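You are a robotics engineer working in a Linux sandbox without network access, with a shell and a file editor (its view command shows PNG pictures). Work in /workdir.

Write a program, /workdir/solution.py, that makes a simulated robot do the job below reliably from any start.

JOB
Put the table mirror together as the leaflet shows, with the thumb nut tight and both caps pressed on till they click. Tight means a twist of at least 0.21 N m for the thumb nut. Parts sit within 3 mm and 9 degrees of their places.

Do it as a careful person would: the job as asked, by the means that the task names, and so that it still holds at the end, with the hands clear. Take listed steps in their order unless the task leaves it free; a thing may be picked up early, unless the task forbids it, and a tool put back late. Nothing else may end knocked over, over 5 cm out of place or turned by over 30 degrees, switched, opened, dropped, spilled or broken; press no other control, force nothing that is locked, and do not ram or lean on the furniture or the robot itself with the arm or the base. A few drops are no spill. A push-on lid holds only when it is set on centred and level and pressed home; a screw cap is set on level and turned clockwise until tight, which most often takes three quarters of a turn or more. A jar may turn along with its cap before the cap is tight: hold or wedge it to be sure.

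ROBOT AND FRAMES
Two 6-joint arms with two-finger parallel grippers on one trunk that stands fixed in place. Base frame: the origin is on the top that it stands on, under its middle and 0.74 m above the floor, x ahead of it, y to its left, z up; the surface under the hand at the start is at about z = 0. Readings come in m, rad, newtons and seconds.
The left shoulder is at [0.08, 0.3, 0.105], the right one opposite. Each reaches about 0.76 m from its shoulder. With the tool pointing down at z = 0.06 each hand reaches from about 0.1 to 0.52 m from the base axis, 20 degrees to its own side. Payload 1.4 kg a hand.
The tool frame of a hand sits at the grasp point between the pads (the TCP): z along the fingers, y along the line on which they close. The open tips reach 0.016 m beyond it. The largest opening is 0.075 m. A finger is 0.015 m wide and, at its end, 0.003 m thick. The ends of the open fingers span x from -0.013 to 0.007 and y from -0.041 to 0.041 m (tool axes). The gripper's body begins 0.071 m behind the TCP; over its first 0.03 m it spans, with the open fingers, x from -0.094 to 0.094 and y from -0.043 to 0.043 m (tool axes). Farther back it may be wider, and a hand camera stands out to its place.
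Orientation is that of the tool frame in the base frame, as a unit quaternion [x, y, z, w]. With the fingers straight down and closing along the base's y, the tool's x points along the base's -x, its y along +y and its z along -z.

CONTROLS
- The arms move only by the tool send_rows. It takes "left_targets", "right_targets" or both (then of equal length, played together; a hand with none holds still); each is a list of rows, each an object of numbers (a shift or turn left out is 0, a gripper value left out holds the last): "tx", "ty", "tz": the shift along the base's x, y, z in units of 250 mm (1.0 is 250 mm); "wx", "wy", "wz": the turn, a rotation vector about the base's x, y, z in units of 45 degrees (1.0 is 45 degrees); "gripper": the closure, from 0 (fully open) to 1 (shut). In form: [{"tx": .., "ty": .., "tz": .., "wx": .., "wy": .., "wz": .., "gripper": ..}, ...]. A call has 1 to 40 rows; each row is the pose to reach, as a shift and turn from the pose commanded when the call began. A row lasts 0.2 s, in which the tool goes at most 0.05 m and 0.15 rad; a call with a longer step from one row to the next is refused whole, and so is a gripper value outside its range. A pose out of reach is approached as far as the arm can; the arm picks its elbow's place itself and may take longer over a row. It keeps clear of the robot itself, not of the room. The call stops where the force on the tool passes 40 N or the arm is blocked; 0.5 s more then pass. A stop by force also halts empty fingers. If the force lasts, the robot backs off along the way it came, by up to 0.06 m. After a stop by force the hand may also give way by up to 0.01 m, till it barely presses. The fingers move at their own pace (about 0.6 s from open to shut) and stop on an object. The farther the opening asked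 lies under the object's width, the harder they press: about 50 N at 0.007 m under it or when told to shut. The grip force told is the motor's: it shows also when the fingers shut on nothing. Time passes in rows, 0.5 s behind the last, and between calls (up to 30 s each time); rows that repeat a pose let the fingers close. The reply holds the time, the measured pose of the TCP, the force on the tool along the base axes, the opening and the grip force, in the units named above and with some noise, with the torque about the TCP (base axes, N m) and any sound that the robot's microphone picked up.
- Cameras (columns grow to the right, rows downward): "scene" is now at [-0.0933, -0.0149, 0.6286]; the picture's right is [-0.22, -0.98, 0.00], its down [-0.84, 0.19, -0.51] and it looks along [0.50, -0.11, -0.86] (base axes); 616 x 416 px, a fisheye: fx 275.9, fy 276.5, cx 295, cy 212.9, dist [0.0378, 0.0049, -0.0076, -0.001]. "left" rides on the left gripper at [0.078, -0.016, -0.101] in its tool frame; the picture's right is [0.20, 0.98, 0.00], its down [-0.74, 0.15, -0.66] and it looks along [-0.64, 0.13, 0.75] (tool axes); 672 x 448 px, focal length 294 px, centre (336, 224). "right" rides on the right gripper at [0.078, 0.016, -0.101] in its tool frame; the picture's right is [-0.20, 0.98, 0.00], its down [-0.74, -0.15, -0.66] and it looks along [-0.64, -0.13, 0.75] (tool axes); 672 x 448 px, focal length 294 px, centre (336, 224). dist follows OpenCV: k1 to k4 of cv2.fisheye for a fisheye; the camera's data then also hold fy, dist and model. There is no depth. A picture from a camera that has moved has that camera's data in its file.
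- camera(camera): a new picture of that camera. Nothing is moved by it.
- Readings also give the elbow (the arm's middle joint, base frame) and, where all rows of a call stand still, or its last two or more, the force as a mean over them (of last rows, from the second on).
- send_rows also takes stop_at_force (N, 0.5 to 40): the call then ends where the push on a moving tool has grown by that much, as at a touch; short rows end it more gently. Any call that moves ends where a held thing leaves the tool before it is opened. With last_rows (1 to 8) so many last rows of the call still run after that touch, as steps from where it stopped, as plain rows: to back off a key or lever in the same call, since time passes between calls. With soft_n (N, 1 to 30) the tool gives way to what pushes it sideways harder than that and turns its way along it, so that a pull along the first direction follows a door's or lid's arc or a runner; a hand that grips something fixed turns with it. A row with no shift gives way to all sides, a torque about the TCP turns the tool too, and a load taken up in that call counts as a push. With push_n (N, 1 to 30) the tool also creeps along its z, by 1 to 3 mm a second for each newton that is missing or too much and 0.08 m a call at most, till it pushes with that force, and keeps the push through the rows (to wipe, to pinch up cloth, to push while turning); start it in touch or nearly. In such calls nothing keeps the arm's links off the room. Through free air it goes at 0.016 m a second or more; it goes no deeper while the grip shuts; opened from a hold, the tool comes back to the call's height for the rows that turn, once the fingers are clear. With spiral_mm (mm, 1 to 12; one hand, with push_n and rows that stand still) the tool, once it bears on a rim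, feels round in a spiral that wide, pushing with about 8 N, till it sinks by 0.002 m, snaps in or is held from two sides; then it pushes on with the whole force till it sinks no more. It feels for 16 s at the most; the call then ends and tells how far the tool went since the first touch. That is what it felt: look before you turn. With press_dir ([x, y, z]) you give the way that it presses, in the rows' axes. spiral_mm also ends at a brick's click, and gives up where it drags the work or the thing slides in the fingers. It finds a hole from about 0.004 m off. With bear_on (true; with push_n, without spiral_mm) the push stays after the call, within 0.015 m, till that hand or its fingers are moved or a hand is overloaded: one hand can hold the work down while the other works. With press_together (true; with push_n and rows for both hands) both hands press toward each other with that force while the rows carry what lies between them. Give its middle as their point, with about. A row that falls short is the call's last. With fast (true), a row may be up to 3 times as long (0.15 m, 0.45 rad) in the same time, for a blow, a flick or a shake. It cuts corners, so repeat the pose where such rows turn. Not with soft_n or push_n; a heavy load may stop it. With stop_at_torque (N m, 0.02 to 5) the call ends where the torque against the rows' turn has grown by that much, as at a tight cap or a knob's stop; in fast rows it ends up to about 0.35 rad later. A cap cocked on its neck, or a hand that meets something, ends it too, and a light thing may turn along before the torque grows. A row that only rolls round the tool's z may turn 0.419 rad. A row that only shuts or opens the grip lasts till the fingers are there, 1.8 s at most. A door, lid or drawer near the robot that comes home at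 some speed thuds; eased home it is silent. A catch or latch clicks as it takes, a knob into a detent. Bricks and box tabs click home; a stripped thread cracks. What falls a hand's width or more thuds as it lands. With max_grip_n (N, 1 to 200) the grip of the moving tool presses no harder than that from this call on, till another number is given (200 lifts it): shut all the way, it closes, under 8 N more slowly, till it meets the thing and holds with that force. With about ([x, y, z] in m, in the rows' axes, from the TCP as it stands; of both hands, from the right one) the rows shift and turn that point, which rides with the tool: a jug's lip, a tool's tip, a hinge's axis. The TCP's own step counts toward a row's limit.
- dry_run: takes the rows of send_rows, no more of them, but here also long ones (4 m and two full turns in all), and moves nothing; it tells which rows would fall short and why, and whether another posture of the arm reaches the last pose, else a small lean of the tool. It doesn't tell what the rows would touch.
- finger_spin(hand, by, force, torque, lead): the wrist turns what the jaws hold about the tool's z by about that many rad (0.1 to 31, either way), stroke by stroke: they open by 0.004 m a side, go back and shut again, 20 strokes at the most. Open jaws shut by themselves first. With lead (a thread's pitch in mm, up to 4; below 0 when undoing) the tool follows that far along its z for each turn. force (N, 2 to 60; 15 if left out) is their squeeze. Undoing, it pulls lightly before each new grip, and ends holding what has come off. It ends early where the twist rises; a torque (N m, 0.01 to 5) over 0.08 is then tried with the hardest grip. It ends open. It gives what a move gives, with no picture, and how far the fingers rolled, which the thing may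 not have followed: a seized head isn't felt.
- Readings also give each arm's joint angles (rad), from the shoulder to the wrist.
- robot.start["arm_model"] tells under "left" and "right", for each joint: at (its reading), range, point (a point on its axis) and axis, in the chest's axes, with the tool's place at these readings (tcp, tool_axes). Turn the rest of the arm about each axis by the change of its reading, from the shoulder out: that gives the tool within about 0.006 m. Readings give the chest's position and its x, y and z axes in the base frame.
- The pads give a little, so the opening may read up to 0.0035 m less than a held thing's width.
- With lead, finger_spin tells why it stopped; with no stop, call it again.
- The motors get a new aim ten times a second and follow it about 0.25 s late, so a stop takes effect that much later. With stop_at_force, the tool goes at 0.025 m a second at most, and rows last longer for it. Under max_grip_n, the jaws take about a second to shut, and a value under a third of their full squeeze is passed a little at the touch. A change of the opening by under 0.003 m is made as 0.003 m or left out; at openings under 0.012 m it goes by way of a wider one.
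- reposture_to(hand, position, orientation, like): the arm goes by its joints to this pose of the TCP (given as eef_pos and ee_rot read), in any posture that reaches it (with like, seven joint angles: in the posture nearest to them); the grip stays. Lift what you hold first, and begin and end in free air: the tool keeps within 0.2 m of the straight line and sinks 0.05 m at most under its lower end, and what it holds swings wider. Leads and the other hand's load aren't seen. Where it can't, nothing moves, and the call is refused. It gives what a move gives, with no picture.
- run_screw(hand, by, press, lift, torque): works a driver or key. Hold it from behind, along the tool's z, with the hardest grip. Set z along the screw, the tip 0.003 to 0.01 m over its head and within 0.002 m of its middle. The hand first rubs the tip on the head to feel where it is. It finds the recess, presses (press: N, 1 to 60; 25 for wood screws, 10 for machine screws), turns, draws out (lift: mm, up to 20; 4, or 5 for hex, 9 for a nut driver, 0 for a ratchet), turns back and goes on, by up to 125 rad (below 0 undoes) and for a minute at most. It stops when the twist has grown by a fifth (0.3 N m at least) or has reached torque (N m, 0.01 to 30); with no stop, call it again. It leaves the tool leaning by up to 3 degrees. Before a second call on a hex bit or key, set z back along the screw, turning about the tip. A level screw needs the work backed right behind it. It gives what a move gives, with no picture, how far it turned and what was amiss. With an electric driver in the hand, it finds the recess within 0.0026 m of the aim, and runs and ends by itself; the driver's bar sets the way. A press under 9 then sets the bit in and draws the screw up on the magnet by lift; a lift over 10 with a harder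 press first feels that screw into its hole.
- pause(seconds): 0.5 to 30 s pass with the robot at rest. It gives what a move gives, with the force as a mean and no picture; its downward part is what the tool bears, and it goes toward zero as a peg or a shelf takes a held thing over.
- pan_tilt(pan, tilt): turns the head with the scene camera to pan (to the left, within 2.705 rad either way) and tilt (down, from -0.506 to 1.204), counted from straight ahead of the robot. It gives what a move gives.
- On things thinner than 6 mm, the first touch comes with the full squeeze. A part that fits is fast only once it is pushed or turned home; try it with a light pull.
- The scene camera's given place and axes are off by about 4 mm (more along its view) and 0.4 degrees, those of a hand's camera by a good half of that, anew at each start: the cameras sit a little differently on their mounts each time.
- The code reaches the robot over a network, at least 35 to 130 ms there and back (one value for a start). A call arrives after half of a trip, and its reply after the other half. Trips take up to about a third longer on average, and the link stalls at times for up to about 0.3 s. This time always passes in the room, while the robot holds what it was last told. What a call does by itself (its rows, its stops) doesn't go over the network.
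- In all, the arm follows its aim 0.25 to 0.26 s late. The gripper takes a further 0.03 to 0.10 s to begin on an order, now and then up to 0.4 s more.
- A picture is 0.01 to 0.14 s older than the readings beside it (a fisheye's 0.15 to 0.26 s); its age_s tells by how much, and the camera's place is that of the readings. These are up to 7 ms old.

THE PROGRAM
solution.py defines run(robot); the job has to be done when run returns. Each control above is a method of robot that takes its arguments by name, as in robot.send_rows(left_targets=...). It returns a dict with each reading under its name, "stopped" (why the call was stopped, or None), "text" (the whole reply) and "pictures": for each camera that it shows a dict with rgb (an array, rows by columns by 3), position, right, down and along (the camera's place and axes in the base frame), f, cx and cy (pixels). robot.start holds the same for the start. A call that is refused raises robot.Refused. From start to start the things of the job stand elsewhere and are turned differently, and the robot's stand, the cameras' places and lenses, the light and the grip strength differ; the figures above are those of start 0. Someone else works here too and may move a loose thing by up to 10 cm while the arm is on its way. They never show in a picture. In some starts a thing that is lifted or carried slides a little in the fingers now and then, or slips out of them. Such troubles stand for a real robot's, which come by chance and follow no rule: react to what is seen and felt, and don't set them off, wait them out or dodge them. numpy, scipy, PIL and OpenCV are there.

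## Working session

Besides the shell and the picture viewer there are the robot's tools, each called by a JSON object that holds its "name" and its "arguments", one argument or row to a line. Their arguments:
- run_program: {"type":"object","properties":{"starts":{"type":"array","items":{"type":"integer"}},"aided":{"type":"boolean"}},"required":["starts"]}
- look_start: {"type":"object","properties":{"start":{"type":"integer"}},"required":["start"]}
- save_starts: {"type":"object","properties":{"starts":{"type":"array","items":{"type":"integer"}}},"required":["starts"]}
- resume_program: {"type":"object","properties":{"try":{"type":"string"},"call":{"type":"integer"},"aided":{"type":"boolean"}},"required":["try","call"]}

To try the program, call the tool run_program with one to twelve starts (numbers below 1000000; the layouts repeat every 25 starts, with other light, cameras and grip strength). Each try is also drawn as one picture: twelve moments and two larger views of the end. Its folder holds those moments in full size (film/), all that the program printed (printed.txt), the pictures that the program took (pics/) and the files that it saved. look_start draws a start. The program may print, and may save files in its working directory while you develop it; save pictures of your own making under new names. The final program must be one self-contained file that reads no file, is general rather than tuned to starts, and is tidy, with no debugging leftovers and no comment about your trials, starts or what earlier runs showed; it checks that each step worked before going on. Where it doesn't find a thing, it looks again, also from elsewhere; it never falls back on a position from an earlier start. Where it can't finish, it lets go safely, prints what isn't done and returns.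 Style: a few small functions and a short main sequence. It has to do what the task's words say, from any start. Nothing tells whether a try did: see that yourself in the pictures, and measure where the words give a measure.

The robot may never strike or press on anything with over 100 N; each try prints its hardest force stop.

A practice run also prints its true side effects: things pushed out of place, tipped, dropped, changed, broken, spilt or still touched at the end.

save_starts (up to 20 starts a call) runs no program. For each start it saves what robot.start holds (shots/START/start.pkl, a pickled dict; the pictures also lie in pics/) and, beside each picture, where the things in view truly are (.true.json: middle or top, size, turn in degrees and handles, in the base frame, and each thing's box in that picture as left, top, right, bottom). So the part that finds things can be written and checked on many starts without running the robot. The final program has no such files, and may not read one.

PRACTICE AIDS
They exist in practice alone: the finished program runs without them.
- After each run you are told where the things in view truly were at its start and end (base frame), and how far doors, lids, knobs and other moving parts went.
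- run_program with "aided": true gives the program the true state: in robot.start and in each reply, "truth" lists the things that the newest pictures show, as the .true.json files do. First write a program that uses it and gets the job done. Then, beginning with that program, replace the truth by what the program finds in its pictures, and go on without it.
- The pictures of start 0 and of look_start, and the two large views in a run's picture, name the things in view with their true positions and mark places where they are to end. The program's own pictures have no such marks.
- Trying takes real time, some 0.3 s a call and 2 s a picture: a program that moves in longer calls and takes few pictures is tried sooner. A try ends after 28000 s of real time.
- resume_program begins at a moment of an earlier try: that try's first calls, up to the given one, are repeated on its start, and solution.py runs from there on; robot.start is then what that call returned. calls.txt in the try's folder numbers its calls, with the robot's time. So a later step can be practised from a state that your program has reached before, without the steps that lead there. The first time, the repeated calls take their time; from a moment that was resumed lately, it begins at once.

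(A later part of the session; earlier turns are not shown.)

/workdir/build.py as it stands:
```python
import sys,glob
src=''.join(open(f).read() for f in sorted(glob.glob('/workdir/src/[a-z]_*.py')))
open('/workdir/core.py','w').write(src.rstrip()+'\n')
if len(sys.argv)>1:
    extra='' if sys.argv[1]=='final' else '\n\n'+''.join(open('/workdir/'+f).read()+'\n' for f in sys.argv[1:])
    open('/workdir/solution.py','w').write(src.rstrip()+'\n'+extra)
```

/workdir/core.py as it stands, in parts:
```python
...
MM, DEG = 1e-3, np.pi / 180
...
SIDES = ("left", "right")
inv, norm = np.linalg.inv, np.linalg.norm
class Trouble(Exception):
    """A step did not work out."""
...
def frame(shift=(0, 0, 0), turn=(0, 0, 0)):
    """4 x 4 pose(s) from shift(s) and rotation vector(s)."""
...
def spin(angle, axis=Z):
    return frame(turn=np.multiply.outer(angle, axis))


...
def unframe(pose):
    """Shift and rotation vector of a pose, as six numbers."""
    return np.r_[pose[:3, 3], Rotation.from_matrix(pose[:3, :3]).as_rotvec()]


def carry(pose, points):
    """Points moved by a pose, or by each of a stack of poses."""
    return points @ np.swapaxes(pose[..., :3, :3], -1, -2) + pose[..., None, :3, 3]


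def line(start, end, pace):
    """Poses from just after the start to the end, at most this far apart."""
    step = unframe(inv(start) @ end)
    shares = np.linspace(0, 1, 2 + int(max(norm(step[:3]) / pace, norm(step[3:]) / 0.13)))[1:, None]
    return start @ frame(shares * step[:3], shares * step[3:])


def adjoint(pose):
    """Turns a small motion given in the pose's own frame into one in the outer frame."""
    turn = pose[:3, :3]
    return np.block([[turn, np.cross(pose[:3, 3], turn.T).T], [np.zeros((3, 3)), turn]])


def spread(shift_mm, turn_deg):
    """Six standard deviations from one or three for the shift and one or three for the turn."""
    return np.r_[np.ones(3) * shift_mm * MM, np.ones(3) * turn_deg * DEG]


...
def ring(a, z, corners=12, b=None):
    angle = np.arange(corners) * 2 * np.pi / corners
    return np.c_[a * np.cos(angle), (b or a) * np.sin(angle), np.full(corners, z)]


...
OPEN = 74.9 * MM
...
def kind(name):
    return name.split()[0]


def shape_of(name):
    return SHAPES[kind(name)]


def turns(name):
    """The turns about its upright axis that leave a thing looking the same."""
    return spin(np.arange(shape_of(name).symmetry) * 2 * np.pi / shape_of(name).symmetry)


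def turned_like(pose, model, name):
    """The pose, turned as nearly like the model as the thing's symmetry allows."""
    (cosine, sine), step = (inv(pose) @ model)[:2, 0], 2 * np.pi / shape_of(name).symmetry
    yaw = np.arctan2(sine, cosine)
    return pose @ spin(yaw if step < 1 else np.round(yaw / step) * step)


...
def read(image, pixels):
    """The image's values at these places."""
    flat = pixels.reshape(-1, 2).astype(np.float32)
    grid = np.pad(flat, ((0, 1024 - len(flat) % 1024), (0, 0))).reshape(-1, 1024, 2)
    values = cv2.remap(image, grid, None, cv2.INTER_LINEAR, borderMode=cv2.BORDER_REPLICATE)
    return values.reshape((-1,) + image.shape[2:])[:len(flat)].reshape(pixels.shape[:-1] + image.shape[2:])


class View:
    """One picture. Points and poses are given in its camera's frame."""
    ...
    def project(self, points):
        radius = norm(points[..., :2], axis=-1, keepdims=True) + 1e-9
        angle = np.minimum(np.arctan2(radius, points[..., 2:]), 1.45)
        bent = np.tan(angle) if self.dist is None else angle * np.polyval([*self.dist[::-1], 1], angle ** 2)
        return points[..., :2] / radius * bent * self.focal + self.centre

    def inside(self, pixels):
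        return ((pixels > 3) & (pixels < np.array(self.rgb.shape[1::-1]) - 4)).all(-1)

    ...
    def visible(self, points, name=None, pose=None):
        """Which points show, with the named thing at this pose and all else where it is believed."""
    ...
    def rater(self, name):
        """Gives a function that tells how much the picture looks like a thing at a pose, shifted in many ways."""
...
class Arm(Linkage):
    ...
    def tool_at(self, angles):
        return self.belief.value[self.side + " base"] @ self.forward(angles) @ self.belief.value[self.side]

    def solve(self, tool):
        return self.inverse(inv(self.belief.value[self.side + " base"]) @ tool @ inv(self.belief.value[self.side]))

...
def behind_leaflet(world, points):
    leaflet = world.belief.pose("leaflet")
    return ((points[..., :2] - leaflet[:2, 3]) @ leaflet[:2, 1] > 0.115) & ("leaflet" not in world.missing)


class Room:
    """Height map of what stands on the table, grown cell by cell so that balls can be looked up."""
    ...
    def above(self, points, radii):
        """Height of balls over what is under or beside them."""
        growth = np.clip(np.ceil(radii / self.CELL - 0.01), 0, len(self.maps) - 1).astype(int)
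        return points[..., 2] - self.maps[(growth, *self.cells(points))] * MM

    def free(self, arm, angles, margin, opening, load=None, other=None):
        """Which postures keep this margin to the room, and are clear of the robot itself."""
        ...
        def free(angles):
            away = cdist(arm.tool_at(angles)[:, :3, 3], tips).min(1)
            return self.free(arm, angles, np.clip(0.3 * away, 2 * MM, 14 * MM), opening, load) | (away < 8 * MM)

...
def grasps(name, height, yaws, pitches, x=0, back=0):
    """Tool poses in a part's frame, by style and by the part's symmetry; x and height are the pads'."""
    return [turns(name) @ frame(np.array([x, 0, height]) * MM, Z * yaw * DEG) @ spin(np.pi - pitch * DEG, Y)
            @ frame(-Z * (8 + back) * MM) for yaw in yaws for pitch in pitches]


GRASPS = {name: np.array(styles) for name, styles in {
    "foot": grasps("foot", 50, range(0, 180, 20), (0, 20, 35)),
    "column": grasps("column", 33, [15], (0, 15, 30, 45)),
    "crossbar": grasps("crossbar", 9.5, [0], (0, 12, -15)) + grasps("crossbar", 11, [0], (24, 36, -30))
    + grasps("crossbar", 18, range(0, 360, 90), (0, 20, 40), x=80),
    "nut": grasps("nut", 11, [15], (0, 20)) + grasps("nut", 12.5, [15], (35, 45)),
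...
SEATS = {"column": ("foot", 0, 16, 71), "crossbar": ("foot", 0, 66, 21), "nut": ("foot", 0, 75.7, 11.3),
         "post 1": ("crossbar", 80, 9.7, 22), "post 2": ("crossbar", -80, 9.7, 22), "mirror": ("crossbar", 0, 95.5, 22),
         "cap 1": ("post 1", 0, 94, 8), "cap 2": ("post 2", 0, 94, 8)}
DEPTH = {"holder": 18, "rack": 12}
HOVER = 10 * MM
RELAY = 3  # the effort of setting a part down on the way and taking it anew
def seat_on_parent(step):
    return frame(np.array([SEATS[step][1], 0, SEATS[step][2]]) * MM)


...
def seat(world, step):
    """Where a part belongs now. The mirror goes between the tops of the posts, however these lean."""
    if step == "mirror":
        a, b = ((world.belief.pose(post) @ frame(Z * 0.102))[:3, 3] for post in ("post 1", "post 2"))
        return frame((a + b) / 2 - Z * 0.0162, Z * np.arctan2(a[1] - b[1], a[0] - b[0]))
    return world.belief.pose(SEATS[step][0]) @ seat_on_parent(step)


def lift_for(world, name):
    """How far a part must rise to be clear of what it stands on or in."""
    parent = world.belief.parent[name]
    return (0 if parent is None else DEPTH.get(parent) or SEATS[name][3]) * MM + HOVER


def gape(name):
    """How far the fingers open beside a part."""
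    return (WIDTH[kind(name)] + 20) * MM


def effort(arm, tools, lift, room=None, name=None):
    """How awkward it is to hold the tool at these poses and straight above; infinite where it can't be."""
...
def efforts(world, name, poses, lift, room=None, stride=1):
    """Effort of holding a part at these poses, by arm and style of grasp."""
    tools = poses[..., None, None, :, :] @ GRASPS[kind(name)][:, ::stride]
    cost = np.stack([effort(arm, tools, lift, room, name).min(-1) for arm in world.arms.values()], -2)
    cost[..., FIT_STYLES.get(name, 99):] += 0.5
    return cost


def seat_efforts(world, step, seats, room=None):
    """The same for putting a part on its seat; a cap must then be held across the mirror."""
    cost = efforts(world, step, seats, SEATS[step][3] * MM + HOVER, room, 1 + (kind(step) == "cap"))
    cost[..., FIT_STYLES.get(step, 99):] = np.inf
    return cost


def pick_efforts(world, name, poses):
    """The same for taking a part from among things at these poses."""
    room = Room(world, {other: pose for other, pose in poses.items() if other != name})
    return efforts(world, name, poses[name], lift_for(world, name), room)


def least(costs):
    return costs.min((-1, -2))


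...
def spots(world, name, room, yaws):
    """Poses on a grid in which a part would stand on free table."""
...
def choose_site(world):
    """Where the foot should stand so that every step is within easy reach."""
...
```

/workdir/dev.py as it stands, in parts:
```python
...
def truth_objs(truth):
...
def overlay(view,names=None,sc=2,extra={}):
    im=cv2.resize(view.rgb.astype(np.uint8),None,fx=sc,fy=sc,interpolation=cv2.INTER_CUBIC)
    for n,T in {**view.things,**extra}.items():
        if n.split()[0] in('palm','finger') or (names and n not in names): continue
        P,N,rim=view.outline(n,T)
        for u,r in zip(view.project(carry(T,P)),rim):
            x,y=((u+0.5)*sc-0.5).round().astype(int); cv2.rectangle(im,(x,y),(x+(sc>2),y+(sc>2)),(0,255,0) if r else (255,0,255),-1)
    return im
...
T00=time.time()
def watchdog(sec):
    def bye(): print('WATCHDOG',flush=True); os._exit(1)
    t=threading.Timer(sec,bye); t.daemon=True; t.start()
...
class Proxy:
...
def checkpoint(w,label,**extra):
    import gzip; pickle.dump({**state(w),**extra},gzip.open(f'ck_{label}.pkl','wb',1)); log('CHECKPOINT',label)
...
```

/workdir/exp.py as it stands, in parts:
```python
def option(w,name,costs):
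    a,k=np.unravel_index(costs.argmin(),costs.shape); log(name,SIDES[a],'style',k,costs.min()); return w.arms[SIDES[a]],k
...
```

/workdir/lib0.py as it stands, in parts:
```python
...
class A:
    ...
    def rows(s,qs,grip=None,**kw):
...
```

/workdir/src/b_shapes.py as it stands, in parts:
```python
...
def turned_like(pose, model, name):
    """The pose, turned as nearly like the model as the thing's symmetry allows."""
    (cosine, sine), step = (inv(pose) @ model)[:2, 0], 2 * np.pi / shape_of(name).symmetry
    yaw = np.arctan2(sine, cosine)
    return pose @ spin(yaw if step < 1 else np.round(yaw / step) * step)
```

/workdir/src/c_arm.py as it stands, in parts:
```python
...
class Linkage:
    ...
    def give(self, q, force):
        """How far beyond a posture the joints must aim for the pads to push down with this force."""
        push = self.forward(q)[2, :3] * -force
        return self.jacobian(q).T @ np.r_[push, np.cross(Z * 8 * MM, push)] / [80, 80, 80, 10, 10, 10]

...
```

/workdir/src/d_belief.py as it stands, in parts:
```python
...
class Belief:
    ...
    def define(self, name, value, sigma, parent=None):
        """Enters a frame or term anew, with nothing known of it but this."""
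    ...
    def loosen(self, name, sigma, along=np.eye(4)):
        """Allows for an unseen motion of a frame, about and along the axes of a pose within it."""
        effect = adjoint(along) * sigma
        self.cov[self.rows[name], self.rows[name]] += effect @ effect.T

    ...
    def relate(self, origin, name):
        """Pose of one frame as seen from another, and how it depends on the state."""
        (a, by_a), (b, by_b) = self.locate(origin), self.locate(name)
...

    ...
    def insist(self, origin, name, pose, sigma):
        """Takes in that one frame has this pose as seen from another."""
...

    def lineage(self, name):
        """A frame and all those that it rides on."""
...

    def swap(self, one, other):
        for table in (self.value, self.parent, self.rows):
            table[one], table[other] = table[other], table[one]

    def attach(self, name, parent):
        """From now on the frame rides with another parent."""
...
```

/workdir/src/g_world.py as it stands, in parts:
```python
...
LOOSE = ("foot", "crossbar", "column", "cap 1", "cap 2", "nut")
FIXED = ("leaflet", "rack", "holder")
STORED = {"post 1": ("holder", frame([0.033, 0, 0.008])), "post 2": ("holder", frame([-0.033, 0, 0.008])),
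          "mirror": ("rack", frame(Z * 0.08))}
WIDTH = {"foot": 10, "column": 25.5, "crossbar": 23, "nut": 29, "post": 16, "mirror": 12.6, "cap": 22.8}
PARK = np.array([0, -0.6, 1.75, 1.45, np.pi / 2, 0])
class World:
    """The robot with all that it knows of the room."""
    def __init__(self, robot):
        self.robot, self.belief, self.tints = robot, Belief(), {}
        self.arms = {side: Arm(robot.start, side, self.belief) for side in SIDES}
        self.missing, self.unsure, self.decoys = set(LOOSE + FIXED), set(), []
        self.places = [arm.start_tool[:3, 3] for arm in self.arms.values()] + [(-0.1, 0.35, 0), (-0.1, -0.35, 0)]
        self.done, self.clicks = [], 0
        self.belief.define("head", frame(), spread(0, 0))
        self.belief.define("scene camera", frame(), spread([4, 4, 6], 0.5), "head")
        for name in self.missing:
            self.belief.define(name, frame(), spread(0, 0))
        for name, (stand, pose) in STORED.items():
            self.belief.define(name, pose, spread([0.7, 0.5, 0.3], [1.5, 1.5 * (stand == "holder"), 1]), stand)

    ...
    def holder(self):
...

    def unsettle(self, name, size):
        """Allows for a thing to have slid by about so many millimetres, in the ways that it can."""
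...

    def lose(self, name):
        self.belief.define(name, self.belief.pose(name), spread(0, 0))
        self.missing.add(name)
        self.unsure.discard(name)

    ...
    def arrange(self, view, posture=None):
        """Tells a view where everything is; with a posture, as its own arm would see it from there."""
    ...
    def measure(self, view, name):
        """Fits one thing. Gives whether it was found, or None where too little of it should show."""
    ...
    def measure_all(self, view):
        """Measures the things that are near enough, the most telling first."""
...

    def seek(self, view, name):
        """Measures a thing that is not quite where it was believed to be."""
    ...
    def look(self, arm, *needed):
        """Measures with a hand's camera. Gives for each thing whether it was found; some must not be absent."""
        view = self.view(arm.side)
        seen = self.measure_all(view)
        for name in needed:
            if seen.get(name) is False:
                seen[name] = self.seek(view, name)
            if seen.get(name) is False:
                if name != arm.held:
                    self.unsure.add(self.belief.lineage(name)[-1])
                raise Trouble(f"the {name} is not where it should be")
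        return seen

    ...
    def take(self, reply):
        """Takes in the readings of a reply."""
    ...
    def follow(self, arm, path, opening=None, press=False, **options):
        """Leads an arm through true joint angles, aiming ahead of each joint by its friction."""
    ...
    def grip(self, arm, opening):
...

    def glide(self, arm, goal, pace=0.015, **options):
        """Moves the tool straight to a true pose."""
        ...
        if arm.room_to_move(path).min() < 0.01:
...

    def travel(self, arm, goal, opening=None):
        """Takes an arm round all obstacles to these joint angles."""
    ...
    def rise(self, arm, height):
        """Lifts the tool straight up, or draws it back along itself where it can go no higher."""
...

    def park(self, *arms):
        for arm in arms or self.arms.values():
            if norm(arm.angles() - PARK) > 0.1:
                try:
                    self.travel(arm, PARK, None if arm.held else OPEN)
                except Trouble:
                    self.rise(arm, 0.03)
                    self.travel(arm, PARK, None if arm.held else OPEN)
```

```bash
cd /workdir && cat > src/i_search.py <<'E'
# ---------------------------------------------------------------- searching

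# In the order of the search: the least score at which a thing counts as seen.
SCORES = {"leaflet": 0.45, "foot": 0.7, "rack": 0.6, "holder": 0.7, "crossbar": 0.7, "column": 0.85,
          "cap 1": 0.68, "cap 2": 0.68, "nut": 0.8}
TABLE = np.mgrid[0:0.8:0.02, -0.56:0.57:0.02, 0.01:1].reshape(3, -1).T
NEAR = 0.36


def rate_places(world, view, name, riders):
    """Rated poses all over the table at which the picture looks like a thing with what rides on it."""
    shape, back = shape_of(name), inv(view.pose)
    step = max(4 * MM, 0.8 * shape.grain)
    grid = np.mgrid[-0.1:0.82:step, -0.6:0.6:step, 0:1].reshape(3, -1).T
    seen = carry(back, grid)
    grid = grid[view.inside(view.project(seen)) & (seen[:, 2] > 0.03) & ~behind_leaflet(world, grid)
                & (norm(seen, axis=1) < 2.2 * view.pose[2, 3])]
    arc, found = 2 * np.pi / shape.symmetry, []
    rate, others = view.rater(name), [(view.rater(other), pose) for other, pose in riders.items()]
    for turn in spin(np.arange(0, arc, 1.5 * step / shape.radius if shape.symmetry < 12 else arc)):
        places = grid[grid @ turn[:3, 1] > 0.2] if name == "leaflet" else grid
        shifts = places @ back[:3, :3].T
        ratings = rate(back @ turn, shifts)
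        live = np.flatnonzero(ratings > 0.1)
        if others:
            ratings[live] += np.mean([other(back @ turn @ pose, shifts[live]) for other, pose in others], 0)
            ratings /= 2
        found += [(ratings[k], frame(places[k]) @ turn) for k in live[np.argsort(-ratings[live])[:60]]]
    return found


def best_guess(world, view, name, decoys):
    """The score and pose of what is most like a thing in a picture, by colour, size and edges."""
    shape, back, things = shape_of(name), inv(view.pose), view.things
    riders = {other: world.belief.relate(name, other)[0] for other in SEATS if name in world.belief.lineage(other)[1:]}
    found, guesses = rate_places(world, view, name, riders), [(0, None)]
    doubt = np.diag((shape.grain * np.array([1, 1, 0.01, 0.1, 0.1, min(1 / shape.radius, 40)])) ** 2)
    while found and len(guesses) < 6:
        rating, pose = max(found, key=lambda place: place[0])
        found = [place for place in found if norm((place[1] - pose)[:3, 3]) > 3 * shape.grain]
        view.things = {**things, **{other: back @ pose @ place for other, place in riders.items()}}
        share, seen = (view.fit(name, back @ pose, doubt, back @ pose) or (0.4, back @ pose))[:2]
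        failures = sum(other == kind(name) and norm(place - pose[:3, 3]) < 0.03 for other, place in decoys)
        guesses.append(((rating + share / 2) * 0.7 ** failures, view.pose @ seen))
    view.things = things
    return max(guesses, key=lambda guess: guess[0])


def discover(world, view, decoys):
    """Enters the missing things that a picture shows."""
    belief = world.belief
    for name in SCORES:
        score, pose = best_guess(world, view, name, decoys) if name in world.missing else (0, None)
        if score > SCORES[name]:
            pose = turned_like(frame(pose[:3, 3] * [1, 1, 0], unframe(pose)[3:] * Z), belief.pose(name), name)
            belief.define(name, pose, spread([30, 30, 0.1], [0.1, 0.1, 15]))
            belief.insist(view.camera, name, inv(view.pose) @ pose,
                          spread([4, 4, 99], [99, 99, min(0.25 / shape_of(name).radius, 15)]))
            world.missing.remove(name)
            world.places.append(pose[:3, 3])
            world.arrange(view)
            if name != "leaflet":
                world.unsure.add(name)
                world.measure(view, name)


def inspect(world, view, decoys):
    """Checks the known things against a picture. Only a look from near settles whether one is there."""
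    for name, found in world.measure_all(view).items():
        if name in view.things and name in world.unsure and norm(view.things[name][:3, 3]) < NEAR:
            found = world.seek(view, name) if found is False else found
            if found:
                world.unsure.remove(name)
            elif found is False:
                decoys.append((kind(name), world.belief.pose(name)[:3, 3]))
                world.lose(name)
                world.arrange(view)
        elif found is False and name in LOOSE and world.belief.parent[name] is None:
            world.unsure.add(name)
    discover(world, view, decoys)


def clearness(view, points):
    """How well a view would show small things at these points, from 0 to 1."""
    points = carry(inv(view.pose), points)
    shows = view.visible(points) & (abs(view.project(points) - view.centre) < 0.87 * view.centre).all(1)
    return shows * np.interp(norm(points, axis=1), [0.3, NEAR, 0.6], [1, 0.6, 0.1])


def vantage(world, points, weights, rng):
    """The free arm and the posture from which its camera sees the most of these weighted points."""
    room, options = Room(world, world.poses()), []
    lowest = 0.2 if world.missing & set(FIXED) else 0.14
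    for side, arm in world.arms.items():
        aims = points[rng.choice(len(points), 2000, p=weights / weights.sum())] - arm.pivots[0]
        angles = rng.uniform([-0.4, -0.8, 0.4, -0.7, 1.1, -1.6], [0.4, 1, 2.4, 0.1, 2.04, 1.6], (2000, 6))
        angles[:, 0] += np.arctan2(aims[:, 1], aims[:, 0])
        angles[:, 3] += np.pi - angles[:, 1] - angles[:, 2]
        angles = angles[abs(arm.tool_at(angles)[:, 2, 3] - lowest - 0.05) < 0.05]
        view = View(side + " camera", world.robot.start["pictures"][side])
        for posture in angles[room.free(arm, angles, 0.03, OPEN, other=PARK)][:0 if arm.held else 80]:
            world.arrange(view, posture)
            options.append((clearness(view, points) ** 2 @ weights, side, posture))
    if not options:
        raise Trouble("no hand can get to where it could look")
    _, side, posture = max(options, key=lambda option: option[0])
    return world.arms[side], posture


def worth_seeing(world, unseen):
    """Points to look at and their weights: round the things in doubt, and where a missing one may be."""
    points = [carry(world.belief.pose(name), ring(0.7 * shape_of(name).radius + 0.012, 0.015, 8))
              for name in sorted(world.unsure)]
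    weights = [np.full(8, 1 / 8)] * len(points)
    if world.missing:
        points, weights = points + [TABLE], weights + [2 * unseen / unseen.sum()]
    return np.vstack(points), np.concatenate(weights)


def search(world, cameras=("scene",)):
    """Looks from ever new places till every thing is found and none is in doubt."""
    reach = cdist(TABLE, [arm.pivots[1] for arm in world.arms.values()]).min(1)
    unseen, decoys, rng = np.interp(reach, [0.5, 0.7], [1, 0.02]), [], np.random.default_rng(len(world.places))
    world.park()
    for _ in range(12):
        for camera in cameras:
            view = world.view(camera)
            inspect(world, view, decoys)
            unseen *= 1 - (0.9 * view.visible(carry(inv(view.pose), TABLE)) if camera == "scene"
                           else 0.9 * clearness(view, TABLE))
        if not world.missing and not world.unsure:
            break
        unseen *= (Room(world, world.poses()).above(TABLE, np.array(0.005)) > 0) + 0.02 * ~behind_leaflet(world, TABLE)
        arm, posture = vantage(world, *worth_seeing(world, unseen), rng)
        world.park(*(other for other in world.arms.values() if other is not arm))
        world.travel(arm, posture)
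        cameras = [arm.side] + ["scene"] * bool(world.missing)
    world.unsure.clear()
    world.park()
    if world.missing:
        raise Trouble("not found: " + ", ".join(sorted(world.missing)))


def wake_up(world):
    """Clears the view, and learns how much the joints drag and where the hands' cameras sit."""
    world.take(world.robot.pan_tilt(pan=0, tilt=1.05))
    for side, arm in world.arms.items():
        world.follow(arm, np.linspace(arm.solve(frame(Z * 0.025) @ world.belief.pose(side)), PARK, 8))
        for sign in (1, -1, 1, -1, 1, 0):
            world.follow(arm, [PARK + 0.025 * sign])
        view = world.view(side)
        view.things = {}
        world.measure(view, "hand " + side)


E
cat > src/j_skills.py <<'E'
# ---------------------------------------------------------------- handling

EXITS = np.array([(0, 0, -1), (0.6, 0, -0.8), (1, 0, -0.2), (-0.6, 0, -0.8)])
REST = {"nut": 7.7 * MM, "cap": 1 * MM}  # how far over its seat a part rests till it is turned or pressed
COARSE, FAIR, FINE = spread([2.5, 2.5, 1.5], 2), spread(0.9, 1.5), spread([0.4, 0.4, 1.2], 1)


def choice(world, costs):
    """The arm and the style of grasp with the least effort."""
    if np.isinf(costs.min()):
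        raise Trouble("a part is out of reach")
    side, style = np.unravel_index(costs.argmin(), costs.shape)
    return world.arms[SIDES[side]], style


def doorway(world, arm, tool, name):
    """A pose from which the open hand can go straight to a grasp, and to which it can withdraw."""
    room = Room(world, world.poses())
    for margin, depth in itertools.product((0.012, 0.006, 0.002), (0.04, 0.055, 0.07, 0.085, 0.1)):
        for way in np.r_[EXITS, [-tool[2, :3]]]:
            path = arm.solve(line(tool, tool @ frame(way * depth), 0.008))
            if (room.free(arm, path, MM, gape(name)).all()
                    and room.free(arm, path[-1:], margin, [0, gape(name), OPEN]).all()):
                return tool @ frame(way * depth)
    return tool @ frame(-Z * 0.03)


def steer(world, arm, mover, goal, tolerance, *needed):
    """Looks and corrects till the tool or its load is at the goal, a function that gives the pose."""
    belief = world.belief
    for attempt in range(7):
        if arm.held:
            world.unsettle(arm.held, 0.15)
        world.look(arm, *needed)
        error = unframe(inv(goal()) @ belief.pose(mover))
        log('steer', mover, error)
        if (abs(error) < tolerance * (1 + 0.2 * attempt)).all():
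            return
        if attempt > 3 and norm(error[:3]) > 3 * MM:
            break
        world.glide(arm, goal() @ belief.relate(mover, arm.side)[0])
    raise Trouble(f"the {arm.side} hand does not get to its place")


def reach_for(world, arm, name, holds):
    """Brings the open fingers round a part, in the easiest of these tool poses in its frame."""
    belief = world.belief
    world.park(*(other for other in world.arms.values() if other is not arm))
    for attempt in range(3):
        room = Room(world, world.poses(name))
        hold = holds[np.argmin(effort(arm, belief.pose(name) @ holds, lift_for(world, name), room, name))]
        door = doorway(world, arm, belief.pose(name) @ hold, name)
        if attempt and norm(unframe(inv(door) @ belief.pose(arm.side)) * [1, 1, 1, 0.05, 0.05, 0.05]) < 0.006:
            break
        world.travel(arm, arm.solve(door), OPEN)
        world.look(arm, name)
    world.grip(arm, gape(name))
    world.glide(arm, frame(Z * MM) @ belief.pose(name) @ hold)
    steer(world, arm, arm.side, lambda: belief.pose(name) @ hold, FAIR, name)
    return hold


def pick(world, name, costs):
    """Takes a part and lifts it clear."""
    belief, (arm, style) = world.belief, choice(world, costs)
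    log('pick', name, arm.side, style, costs.min())
    hold, lift = reach_for(world, arm, name, GRASPS[kind(name)][style]), lift_for(world, name)
    belief.attach(name, arm.side)
    world.grip(arm, 0)
    if not -3.5 < arm.opening / MM - WIDTH[kind(name)] < 2:
        belief.attach(name, None)
        world.unsure.add(name)
        raise Trouble(f"the fingers have missed the {name}")
    arm.held = name
    belief.loosen(name, spread([0.5, 2, 0.5], [3, 1, 3]), hold)
    belief.insist(name, arm.side, hold, spread([9, 0.2, 9], [0.5, 9, 0.5]))
    world.look(arm)
    world.glide(arm, frame(Z * lift) @ belief.pose(arm.side), pace=0.008)
    world.unsettle(name, 1)
    world.look(arm, name)
    log('in hand', unframe(belief.value[name] @ hold))
    return arm


def carry_effort(world, arm, poses, lift, room=None):
    """Effort of bringing the held part to these poses as it is held, for each turn that it allows."""
    return effort(arm, poses[..., None, :, :] @ turns(arm.held) @ inv(world.belief.value[arm.held]), lift, room, arm.held)


def bring(world, arm, pose, lift):
    """Carries the held part to above a pose."""
    costs = carry_effort(world, arm, pose, lift, Room(world, world.poses(arm.held)))
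    costs = np.minimum(costs, carry_effort(world, arm, pose, lift) + 9)
    tool = pose @ turns(arm.held)[costs.argmin()] @ inv(world.belief.value[arm.held])
    if np.isinf(costs.min()):
        raise Trouble(f"the place for the {arm.held} is out of reach")
    world.travel(arm, arm.solve(frame(Z * lift) @ tool))


def lower(world, arm, goal, way, lag):
    """Lowers the held part bit by bit till it lags so far behind, then eases off."""
    belief, height = world.belief, way + 2 * MM
    tool = goal @ inv(belief.value[arm.held])
    while height > -2.5 * MM and belief.pose(arm.held)[2, 3] - goal[2, 3] < height + lag:
        height = max(height - (3.5 if height > way - 8 * MM else 7) * MM, -3 * MM)
        reply = world.glide(arm, frame(Z * height) @ tool, pace=0.004, press=True)
        log('lower', round(height * 1e3), unframe(inv(goal) @ belief.pose(arm.held)), reply[arm.side + '_ft_force'])
    world.glide(arm, belief.pose(arm.side))


def release(world, arm, parent, pose):
    """Lets go of the held part, which should come to rest at this pose, withdraws and looks at it."""
    name, arm.held = arm.held, None
    world.grip(arm, gape(name))
    sigma = spread([0.6, 0.6, 1.5], 2) if parent else spread([3, 3, 0.1], [0.1, 0.1, 3])
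    world.belief.define(name, inv(world.belief.pose(parent)) @ pose, sigma, parent)
    world.glide(arm, doorway(world, arm, world.belief.pose(arm.side), name))
    world.look(arm, name)


def set_down(world, arm, spot):
    """Puts the held part on the table."""
    name = arm.held

    def goal():
        return turned_like(spot, world.belief.pose(name), name)

    bring(world, arm, spot, HOVER + 5 * MM)
    steer(world, arm, name, lambda: frame(Z * 6 * MM) @ goal(), COARSE, name)
    lower(world, arm, goal(), 4 * MM, 3 * MM)
    release(world, arm, None, goal())


def insert(world, arm, parent, place, way):
    """Puts the held part into its place, a function that gives the pose, from so far above."""
    belief, name, rng = world.belief, arm.held, np.random.default_rng(len(world.places))
    rest, aside = REST.get(kind(name), 0), np.zeros(3)

    def goal():
        return turned_like(place(), belief.pose(name), name)

    bring(world, arm, place(), way + HOVER)
    for _ in range(4):
        world.jostle(0.5)
        steer(world, arm, name, lambda: frame(aside + Z * (way + 3 * MM)) @ goal(), FINE, parent, name)
        lower(world, arm, frame(aside) @ goal(), way, (2.5 if kind(name) == "cap" else 5.5) * MM)
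        world.jostle(1)
        world.unsettle(name, 1)
        world.look(arm)
        error = unframe(inv(goal()) @ belief.pose(name))
        log('sunk', error)
        if norm(error[:2]) < 2 * MM and error[2] < (way + MM if kind(name) == "cap" else rest + 2.5 * MM):
            return release(world, arm, parent, frame(Z * rest) @ (place() if name == "crossbar" else goal()))
        world.glide(arm, frame(Z * (way + 5 * MM - error[2])) @ belief.pose(arm.side), pace=0.006)
        aside = rng.normal(size=3) * [0.5, 0.5, 0] * MM
    raise Trouble(f"the {name} does not go into its place")


def halfway(world, arm, seats=None):
    """A spot on the table for the held part, from which it can best be taken to where these efforts apply."""
    name, room = arm.held, Room(world, world.poses(arm.held))

    def total(poses, room=None):
        onward = efforts(world, name, poses, HOVER, room)
        onward = 0 if seats is None else np.minimum(least(onward + seats), least(onward) + 3 * RELAY)
        return carry_effort(world, arm, poses, HOVER, room).min(-1) + onward

    places = spots(world, name, room, np.arange(0, 360 / shape_of(name).symmetry, 30))
    places = places[np.argsort(total(places))[:120]]
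    costs = total(places, room)
    if not np.isfinite(costs).any():
        raise Trouble(f"no free spot for the {name}")
    return places[costs.argmin()]


def fetch(world, step):
    """Gets a part into a grasp that suits its seat, setting it down on the way where need be."""
    lift = SEATS[step][3] * MM + HOVER
    for _ in range(3):
        room = Room(world, world.poses(step))
        seats = seat_efforts(world, step, seat(world, step), room)
        arm = world.holder() or pick(world, step, pick_efforts(world, step, world.poses()) + np.minimum(seats, 3 * RELAY))
        upright = step != "nut" or world.belief.value[step][2, 2] < -0.9
        if step in STORED or upright and np.isfinite(carry_effort(world, arm, seat(world, step), lift, room)).any():
            return arm
        set_down(world, arm, halfway(world, arm, seats))
    raise Trouble(f"no grasp of the {step} suits its seat")


# ---------------------------------------------------------------- fastening

TWIST = 0.34  # N m beyond the arm's own friction: safely tight, and well short of stripping the thread
FINGERTIPS = np.concatenate(grasps("cap", 18, (0, 30, 60), (0, 15, 25, 35, 45), back=6.5)) @ frame(-X * 5 * MM)


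def over_nut(world, yaws, heights=0):
    """Tool poses that hold the nut turned by these angles on the foot, and so much higher than now."""
    heights = world.belief.value["nut"][2, 3] + heights
    return world.belief.pose("foot") @ frame(np.multiply.outer(heights, Z), np.multiply.outer(yaws, Z)) @ GRASPS["nut"][0, 0]


def plan_stroke(world):
    """The arm, the angles at which its clockwise stroke begins and ends, and where its wrist is unrolled."""
    yaws, room, options = np.arange(0, 720, 15) * DEG, Room(world, world.poses("nut")), []
    for side, arm in world.arms.items():
        tools = over_nut(world, yaws)
        costs, rolls = effort(arm, tools, HOVER, room, "nut"), abs(arm.solve(tools)[:, 5])
        for first, count in itertools.product(range(24), (4, 6, 8, 10)):
            span = slice(first, first + count + 1)
            options.append((costs[span].mean() + rolls[span].min() - 0.1 * count, side,
                            yaws[first + count], yaws[first], yaws[span][rolls[span].argmin()]))
    cost, side, *angles = min(options)
    if np.isinf(cost):
        raise Trouble("no hand can turn the nut")
    return world.arms[side], *angles


def on_flats(world, yaw):
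    """The nearest angle at which the pads lie on flats of the nut."""
    return yaw + (unframe(world.belief.value["nut"])[5] - yaw + 15 * DEG) % (30 * DEG) - 15 * DEG


def swivel(world, arm, start, end, push=0, pace=0.12, **options):
    """Turns the hand about the nut's axis while pushing down. Gives the reply."""
    yaws = np.linspace(start, end, 2 + int(abs(end - start) / pace))[1:]
    path = arm.solve(over_nut(world, yaws, (yaws - start) / (2 * np.pi) * MM * (push > 0)))
    return world.follow(arm, [angles + arm.give(angles, push) for angles in path], press=push > 0, **options)


def let_go_of_nut(world, arm, near):
    """Opens the fingers and looks at the nut. Gives the hand's angle, which is near the given one."""
    belief = world.belief
    yaw = near + unframe(inv(GRASPS["nut"][0, 0] @ inv(over_nut(world, near)) @ belief.pose(arm.side) @ inv(GRASPS["nut"][0, 0])))[5] * -1
    swivel(world, arm, yaw, yaw, opening=gape("nut"))
    belief.define("nut", frame(Z * belief.value["nut"][2, 3], Z * yaw), spread([0.2, 0.2, 0.7], [0.5, 0.5, 4]), "foot")
    belief.loosen("foot", spread([1.5, 1.5, 0], [0, 0, 5]))
    belief.loosen("crossbar", spread(0, [0, 0, 2]))
    world.look(arm, "foot", "nut")
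    log('nut', unframe(inv(seat_on_parent('nut')) @ belief.value['nut']), 'foot', unframe(belief.pose('foot')), 'bar', unframe(belief.value['crossbar'])[5] / DEG)
    return yaw


def cinch(world, arm, start, yaw):
    """Turns the nut in small steps while feeling the twist. Gives the last angle and whether it is tight."""
    def step(k, push):
        reply = swivel(world, arm, yaw - 2 * DEG * (k - 1), yaw - 2 * DEG * k, push)
        log('cinch', k, reply[arm.side + "_moment"], reply[arm.side + "_ft_force"])
        return reply[arm.side + "_moment"][2]

    swivel(world, arm, start, yaw + 10 * DEG)
    friction = np.mean([step(k, 0) for k in range(-4, 1)][1:])
    world.grip(arm, 0)
    for k in range(20):
        twist = step(k, min(6 + 0.4 * k, 12)) - friction
        if twist > TWIST or k > 7 and twist < 0.08:
            break
    return let_go_of_nut(world, arm, yaw - 2 * DEG * k), twist > TWIST


def tighten(world):
    """Runs the nut down stroke by stroke, and tightens it."""
    arm, first, last, unrolled = plan_stroke(world)
    yaw = on_flats(world, first)
    reach_for(world, arm, "nut", inv(world.belief.pose("nut")) @ over_nut(world, np.array([yaw])))
    for _ in range(int(10 * 2 * np.pi / (first - last))):
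        nearly_home = world.belief.value["nut"][2, 3] - seat_on_parent("nut")[2, 3] < 2.5 * MM
        world.grip(arm, 0)
        swivel(world, arm, yaw, yaw, 4)
        reply = swivel(world, arm, yaw, yaw + last - first, 4, 0.07 if nearly_home else 0.12, stop_at_torque=0.2)
        log('stroke', reply[arm.side + "_moment"], reply[arm.side + "_ft_force"])
        yaw, tight = let_go_of_nut(world, arm, (first + last) / 2), False
        if reply["stopped"] and nearly_home:
            yaw, tight = cinch(world, arm, yaw, on_flats(world, unrolled + 10 * DEG))
        if tight:
            return world.glide(arm, doorway(world, arm, world.belief.pose(arm.side), "nut"))
        swivel(world, arm, yaw, on_flats(world, first))
        yaw = on_flats(world, first)
    raise Trouble("the nut does not get tight")


def press_home(world, name):
    """Presses a cap down with the shut fingers till it clicks."""
    belief, room = world.belief, Room(world, world.poses(name))
    costs = np.array([effort(arm, belief.pose(name) @ FINGERTIPS, 2 * HOVER, room, name) for arm in world.arms.values()])
    arm, k = choice(world, costs - [[0.3 * (norm(arm.angles() - PARK) > 0.1)] for arm in world.arms.values()])
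    world.park(*(other for other in world.arms.values() if other is not arm))
    world.travel(arm, arm.solve(frame(Z * 2 * HOVER) @ belief.pose(name) @ FINGERTIPS[k]), 0)
    steer(world, arm, arm.side, lambda: frame(Z * 4 * MM) @ belief.pose(name) @ FINGERTIPS[k], FAIR, name)
    touch, clicks = belief.pose(name) @ FINGERTIPS[k], world.clicks
    world.glide(arm, frame(-Z * 2 * MM) @ touch, pace=0.003, press=True)
    for force in range(6, 31, 4):
        if world.clicks == clicks:
            reply = world.follow(arm, [arm.solve(touch) + arm.give(arm.solve(touch), force)], press=True)
            log('press', force, unframe(inv(touch) @ belief.pose(arm.side)), reply[arm.side + '_ft_force'])
    world.follow(arm, [arm.solve(touch)])
    world.rise(arm, 2 * HOVER)
    world.jostle(1)
    world.unsettle(name, 1)
    world.look(arm, name)
    if world.clicks == clicks:
        raise Trouble(f"the {name} has not clicked")


E
cat > src/k_main.py <<'E'
# ---------------------------------------------------------------- the job

def in_place(world, step):
    """Whether a part was last seen on its seat."""
    pose = world.belief.pose(step)
    error = unframe(inv(turned_like(seat(world, step), pose, step)) @ pose)
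    log('in place?', step, error)
    return (world.belief.parent[step] == SEATS[step][0] and norm(error[:2]) < 2.5 * MM
            and error[2] < REST.get(kind(step), 0) + 2.5 * MM and norm(error[3:]) < 8 * DEG)


def place_foot(world):
    """Stands the foot where all the work can be reached."""
    if world.holder():
        set_down(world, world.holder(), halfway(world, world.holder()))
    site, poses = choose_site(world), world.poses()
    log('site', unframe(site))
    if not np.allclose(site[:2, 3], poses["foot"][:2, 3]):
        costs = pick_efforts(world, "foot", poses) + pick_efforts(world, "foot", {**poses, "foot": site})
        set_down(world, pick(world, "foot", costs), site)
    half_turn = inv(world.belief.pose("foot")) @ turned_like(world.belief.pose("foot"), site, "foot")
    world.belief.rename_axes("foot", half_turn)


def fit(world, step):
    """Does one step of the leaflet."""
    if not in_place(world, step):
        insert(world, fetch(world, step), SEATS[step][0], lambda: seat(world, step), SEATS[step][3] * MM)
    if not in_place(world, step):
        raise Trouble(f"the {step} does not sit right")
    if step == "nut":
        tighten(world)
    if kind(step) == "cap":
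        press_home(world, step)


def persist(world, action, *args):
    """Looks round and acts, several times over if things go wrong."""
    for attempts_left in reversed(range(5)):
        try:
            search(world)
            return action(world, *args)
        except (Trouble, world.robot.Refused) as trouble:
            print(f"trouble: {trouble}")
            if not attempts_left:
                raise


def put_away(world):
    """Puts a held part back in its stand or on the table, and takes the hands clear."""
    arm = world.holder()
    if arm and arm.held in STORED:
        stand, pose = STORED[arm.held]
        insert(world, arm, stand, lambda: world.belief.pose(stand) @ pose, DEPTH[stand] * MM)
    elif arm:
        set_down(world, arm, halfway(world, arm))
    world.park()


def run(robot):
    world, left = World(robot), list(SEATS)
    try:
        wake_up(world)
        persist(world, place_foot)
        while left:
            persist(world, fit, left[0])
            print(f"done: {left.pop(0)}")
    except (Trouble, robot.Refused):
        print("not done: " + ", ".join(left))
    try:
        put_away(world)
    except (Trouble, robot.Refused) as trouble:
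        print(f"the hands are not clear: {trouble}")
E
python - <<'E'
def sub(f,a,b):
    s=open(f).read(); assert s.count(a)==1,(f,a,s.count(a)); open(f,'w').write(s.replace(a,b))
sub('/workdir/src/g_world.py','''    def lose(self, name):''','''    def jostle(self, size):
        """Allows for the foot to have been pushed, and for the parts on it to have shifted in their play."""
        self.unsettle("foot", size)
        for name in ("post 1", "post 2"):
            if self.belief.parent[name] == "crossbar":
                self.belief.loosen(name, size * spread(0.1, [0.7, 0.7, 0.5]))

    def lose(self, name):''')
sub('/workdir/src/g_world.py','''                if name != arm.held:
                    self.unsure.add(self.belief.lineage(name)[-1])
''','''                self.unsure |= {name, self.belief.lineage(name)[-1]} if name != arm.held else set()
''')
sub('/workdir/src/g_world.py','''        for arm in arms or self.arms.values():
            if norm(arm.angles() - PARK) > 0.1:
                try:''','''        for arm in arms or self.arms.values():
            if norm(arm.angles() - PARK) > 0.1:
                if not arm.held and arm.opening < 0.032:
                    self.grip(arm, arm.opening + 0.02)
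                try:''')
sub('/workdir/src/g_world.py',"        self.done, self.clicks = [], 0\n","        self.clicks = 0\n")
sub('/workdir/src/d_belief.py','''    def swap(self, one, other):''','''    def rename_axes(self, name, turn):
        """Gives a frame with nothing on it other axes; the thing stays as it is."""
        change = np.eye(len(self.cov))
        change[self.rows[name], self.rows[name]] = adjoint(inv(turn))
        self.value[name], self.cov = self.value[name] @ turn, change @ self.cov @ change.T

    def swap(self, one, other):''')
sub('/workdir/src/j_skills.py','''    yaw = near + unframe(inv(GRASPS["nut"][0, 0] @ inv(over_nut(world, near)) @ belief.pose(arm.side) @ inv(GRASPS["nut"][0, 0])))[5] * -1
''','''    yaw = near - unframe(inv(over_nut(world, near)) @ belief.pose(arm.side))[5]
''')
E
cat >> dev.py <<'E'
_measure=World.measure
def measure_(w,view,name):
    r=_measure(w,view,name)
    if r is not None: view.notes=getattr(view,'notes',[])+[f"{'' if r else '!'}{name[:3]}{name[-1] if ' ' in name else ''} {w.last[0]:.2f}/{w.last[1]}"]
    return r
World.measure=measure_
def flush(w):
    v=w.__dict__.pop('last_view',None)
    if v is not None:
        print(f'[{v.n}] look',v.camera[0],' '.join(getattr(v,'notes',[])),flush=True); k=-1 if v.camera[0]!='s' else 1
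        cv2.imwrite(f'ov_{v.n:03d}.jpg',overlay(v)[::k,::k,::-1],[1,85])
_view=World.view
def view_(w,*a):
    flush(w); v=w.last_view=_view(w,*a); v.n=Proxy.n; W[:]=[w]; return v
World.view=view_
W=[]; _log=log
def log(*a):
    if W and a and a[0]!='guess': flush(W[0])
    _log(*a)
_guess=best_guess
def best_guess(w,view,name,decoys):
    s,T=_guess(w,view,name,decoys); log('guess',view.camera[0],name,round(s,2),'' if T is None else T[:2,3]); return s,T
_persist=persist
def persist(w,action,*a):
    checkpoint(w,(a[0] if a else 'foot').replace(' ','')); return _persist(w,action,*a)
_Trouble_init=Trouble.__init__
def tinit(s,*a): _Trouble_init(s,*a); log('TROUBLE',*a)
Trouble.__init__=tinit
_run=run
def run(robot):
    watchdog(1500); _run(Proxy(robot)); log('end',f'{time.time()-T00:.0f}s')
E
python build.py; python build.py dev.py; python -c "import solution"
```

```text
(no output)
```

```bash
cd /workdir && cat > ed.py <<'E'
def sub(f,a,b,n=1):
    f='/workdir/src/'+f if '/' not in f else f
    s=open(f).read(); assert s.count(a)==n,(f,a,s.count(a)); open(f,'w').write(s.replace(a,b))
E
python - <<'E'
from ed import sub
sub('b_shapes.py','''    (cosine, sine), step = (inv(pose) @ model)[:2, 0], 2 * np.pi / shape_of(name).symmetry
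    yaw = np.arctan2(sine, cosine)
    return pose @ spin(yaw if step < 1 else np.round(yaw / step) * step)
''','''    poses = pose @ turns(name)
    return poses[np.argmax(poses[:, :3, 0] @ model[:3, 0])]
''')
sub('d_belief.py','''    def rename_axes(self, name, turn):
        """Gives a frame with nothing on it other axes; the thing stays as it is."""
        change = np.eye(len(self.cov))
        change[self.rows[name], self.rows[name]] = adjoint(inv(turn))
        self.value[name], self.cov = self.value[name] @ turn, change @ self.cov @ change.T

''','')
sub('k_main.py','''    if not np.allclose(site[:2, 3], poses["foot"][:2, 3]):
        costs = pick_efforts(world, "foot", poses) + pick_efforts(world, "foot", {**poses, "foot": site})
        set_down(world, pick(world, "foot", costs), site)
    half_turn = inv(world.belief.pose("foot")) @ turned_like(world.belief.pose("foot"), site, "foot")
    world.belief.rename_axes("foot", half_turn)
''','''    if np.allclose(site[:2, 3], poses["foot"][:2, 3]):
        return world.belief.define("foot", site, ON_TABLE)
    costs = pick_efforts(world, "foot", poses) + pick_efforts(world, "foot", {**poses, "foot": site})
    set_down(world, pick(world, "foot", costs), site)
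''')
sub('k_main.py','''norm(error[3:]) < 8 * DEG)''','''norm(error[3:5]) < 6 * DEG)''')
sub('j_skills.py','''    sigma = spread([0.6, 0.6, 1.5], 2) if parent else spread([3, 3, 0.1], [0.1, 0.1, 3])
    world.belief.define(name, inv(world.belief.pose(parent)) @ pose, sigma, parent)
''','''    world.belief.define(name, inv(world.belief.pose(parent)) @ pose, SEATED if parent else ON_TABLE, parent)
''')
sub('j_skills.py','''COARSE, FAIR, FINE = spread([2.5, 2.5, 1.5], 2), spread(0.9, 1.5), spread([0.4, 0.4, 1.2], 1)
''','''ON_TABLE, SEATED = spread([3, 3, 0.1], [0.1, 0.1, 3]), spread([0.6, 0.6, 1.5], [2, 2, 3])
COARSE, FAIR = spread([2.5, 2.5, 1.5], [2, 2, 3]), spread(0.9, [1.5, 1.5, 2.5])
''')
sub('j_skills.py','''    release(world, arm, None, goal())''','''    release(world, arm, None, spot)''')
sub('j_skills.py','''frame(Z * rest) @ (place() if name == "crossbar" else goal()))''','''frame(Z * rest) @ place())''')
sub('j_skills.py','''@ goal(), FINE, parent, name)''','''@ goal(), fine, parent, name)''')
sub('j_skills.py','''    rest, aside = REST.get(kind(name), 0), np.zeros(3)
''','''    rest, aside = REST.get(kind(name), 0), np.zeros(3)
    fine = spread([0.4, 0.4, 1.2], [1, 1, 0.6 * MM / shape_of(name).radius / DEG])
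''')
sub('j_skills.py','''    belief.attach(name, arm.side)
    world.grip(arm, 0)''','''    parent = belief.parent[name]
    belief.attach(name, arm.side)
    world.grip(arm, 0)''')
sub('j_skills.py','belief.attach(name, None)','belief.attach(name, parent)')
sub('i_search.py','def search(world, cameras=("scene",)):','def search(world):')
sub('i_search.py','''    world.park()
    for _ in range(12):''','''    cameras = ["scene", *SIDES] if world.missing else ["scene"]
    world.park()
    for _ in range(12):''')
sub('i_search.py','rng.uniform([-0.4, -0.8, 0.4, -0.7, 1.1, -1.6], [0.4, 1, 2.4, 0.1, 2.04, 1.6]','rng.uniform([-0.4, -0.8, 0.4, -0.5, 1.1, -1.6], [0.4, 1, 2.4, 0.3, 2.04, 1.6]')
E
cat > x_search.py <<'E'
def run(robot):
    watchdog(300); robot=Proxy(robot); w=World(robot); wake_up(w)
    try: search(w)
    except Trouble: pass
    import json; TO=truth_objs(json.load(open('/workdir/layouts.json'))[str(min(range(25),key=lambda s:0))]) if 0 else None
    checkpoint(w,'searched'); log('end',f'{time.time()-T00:.0f}s')
E
python build.py; python build.py dev.py x_search.py; python -c "import solution"
```

```text
(no output)
```

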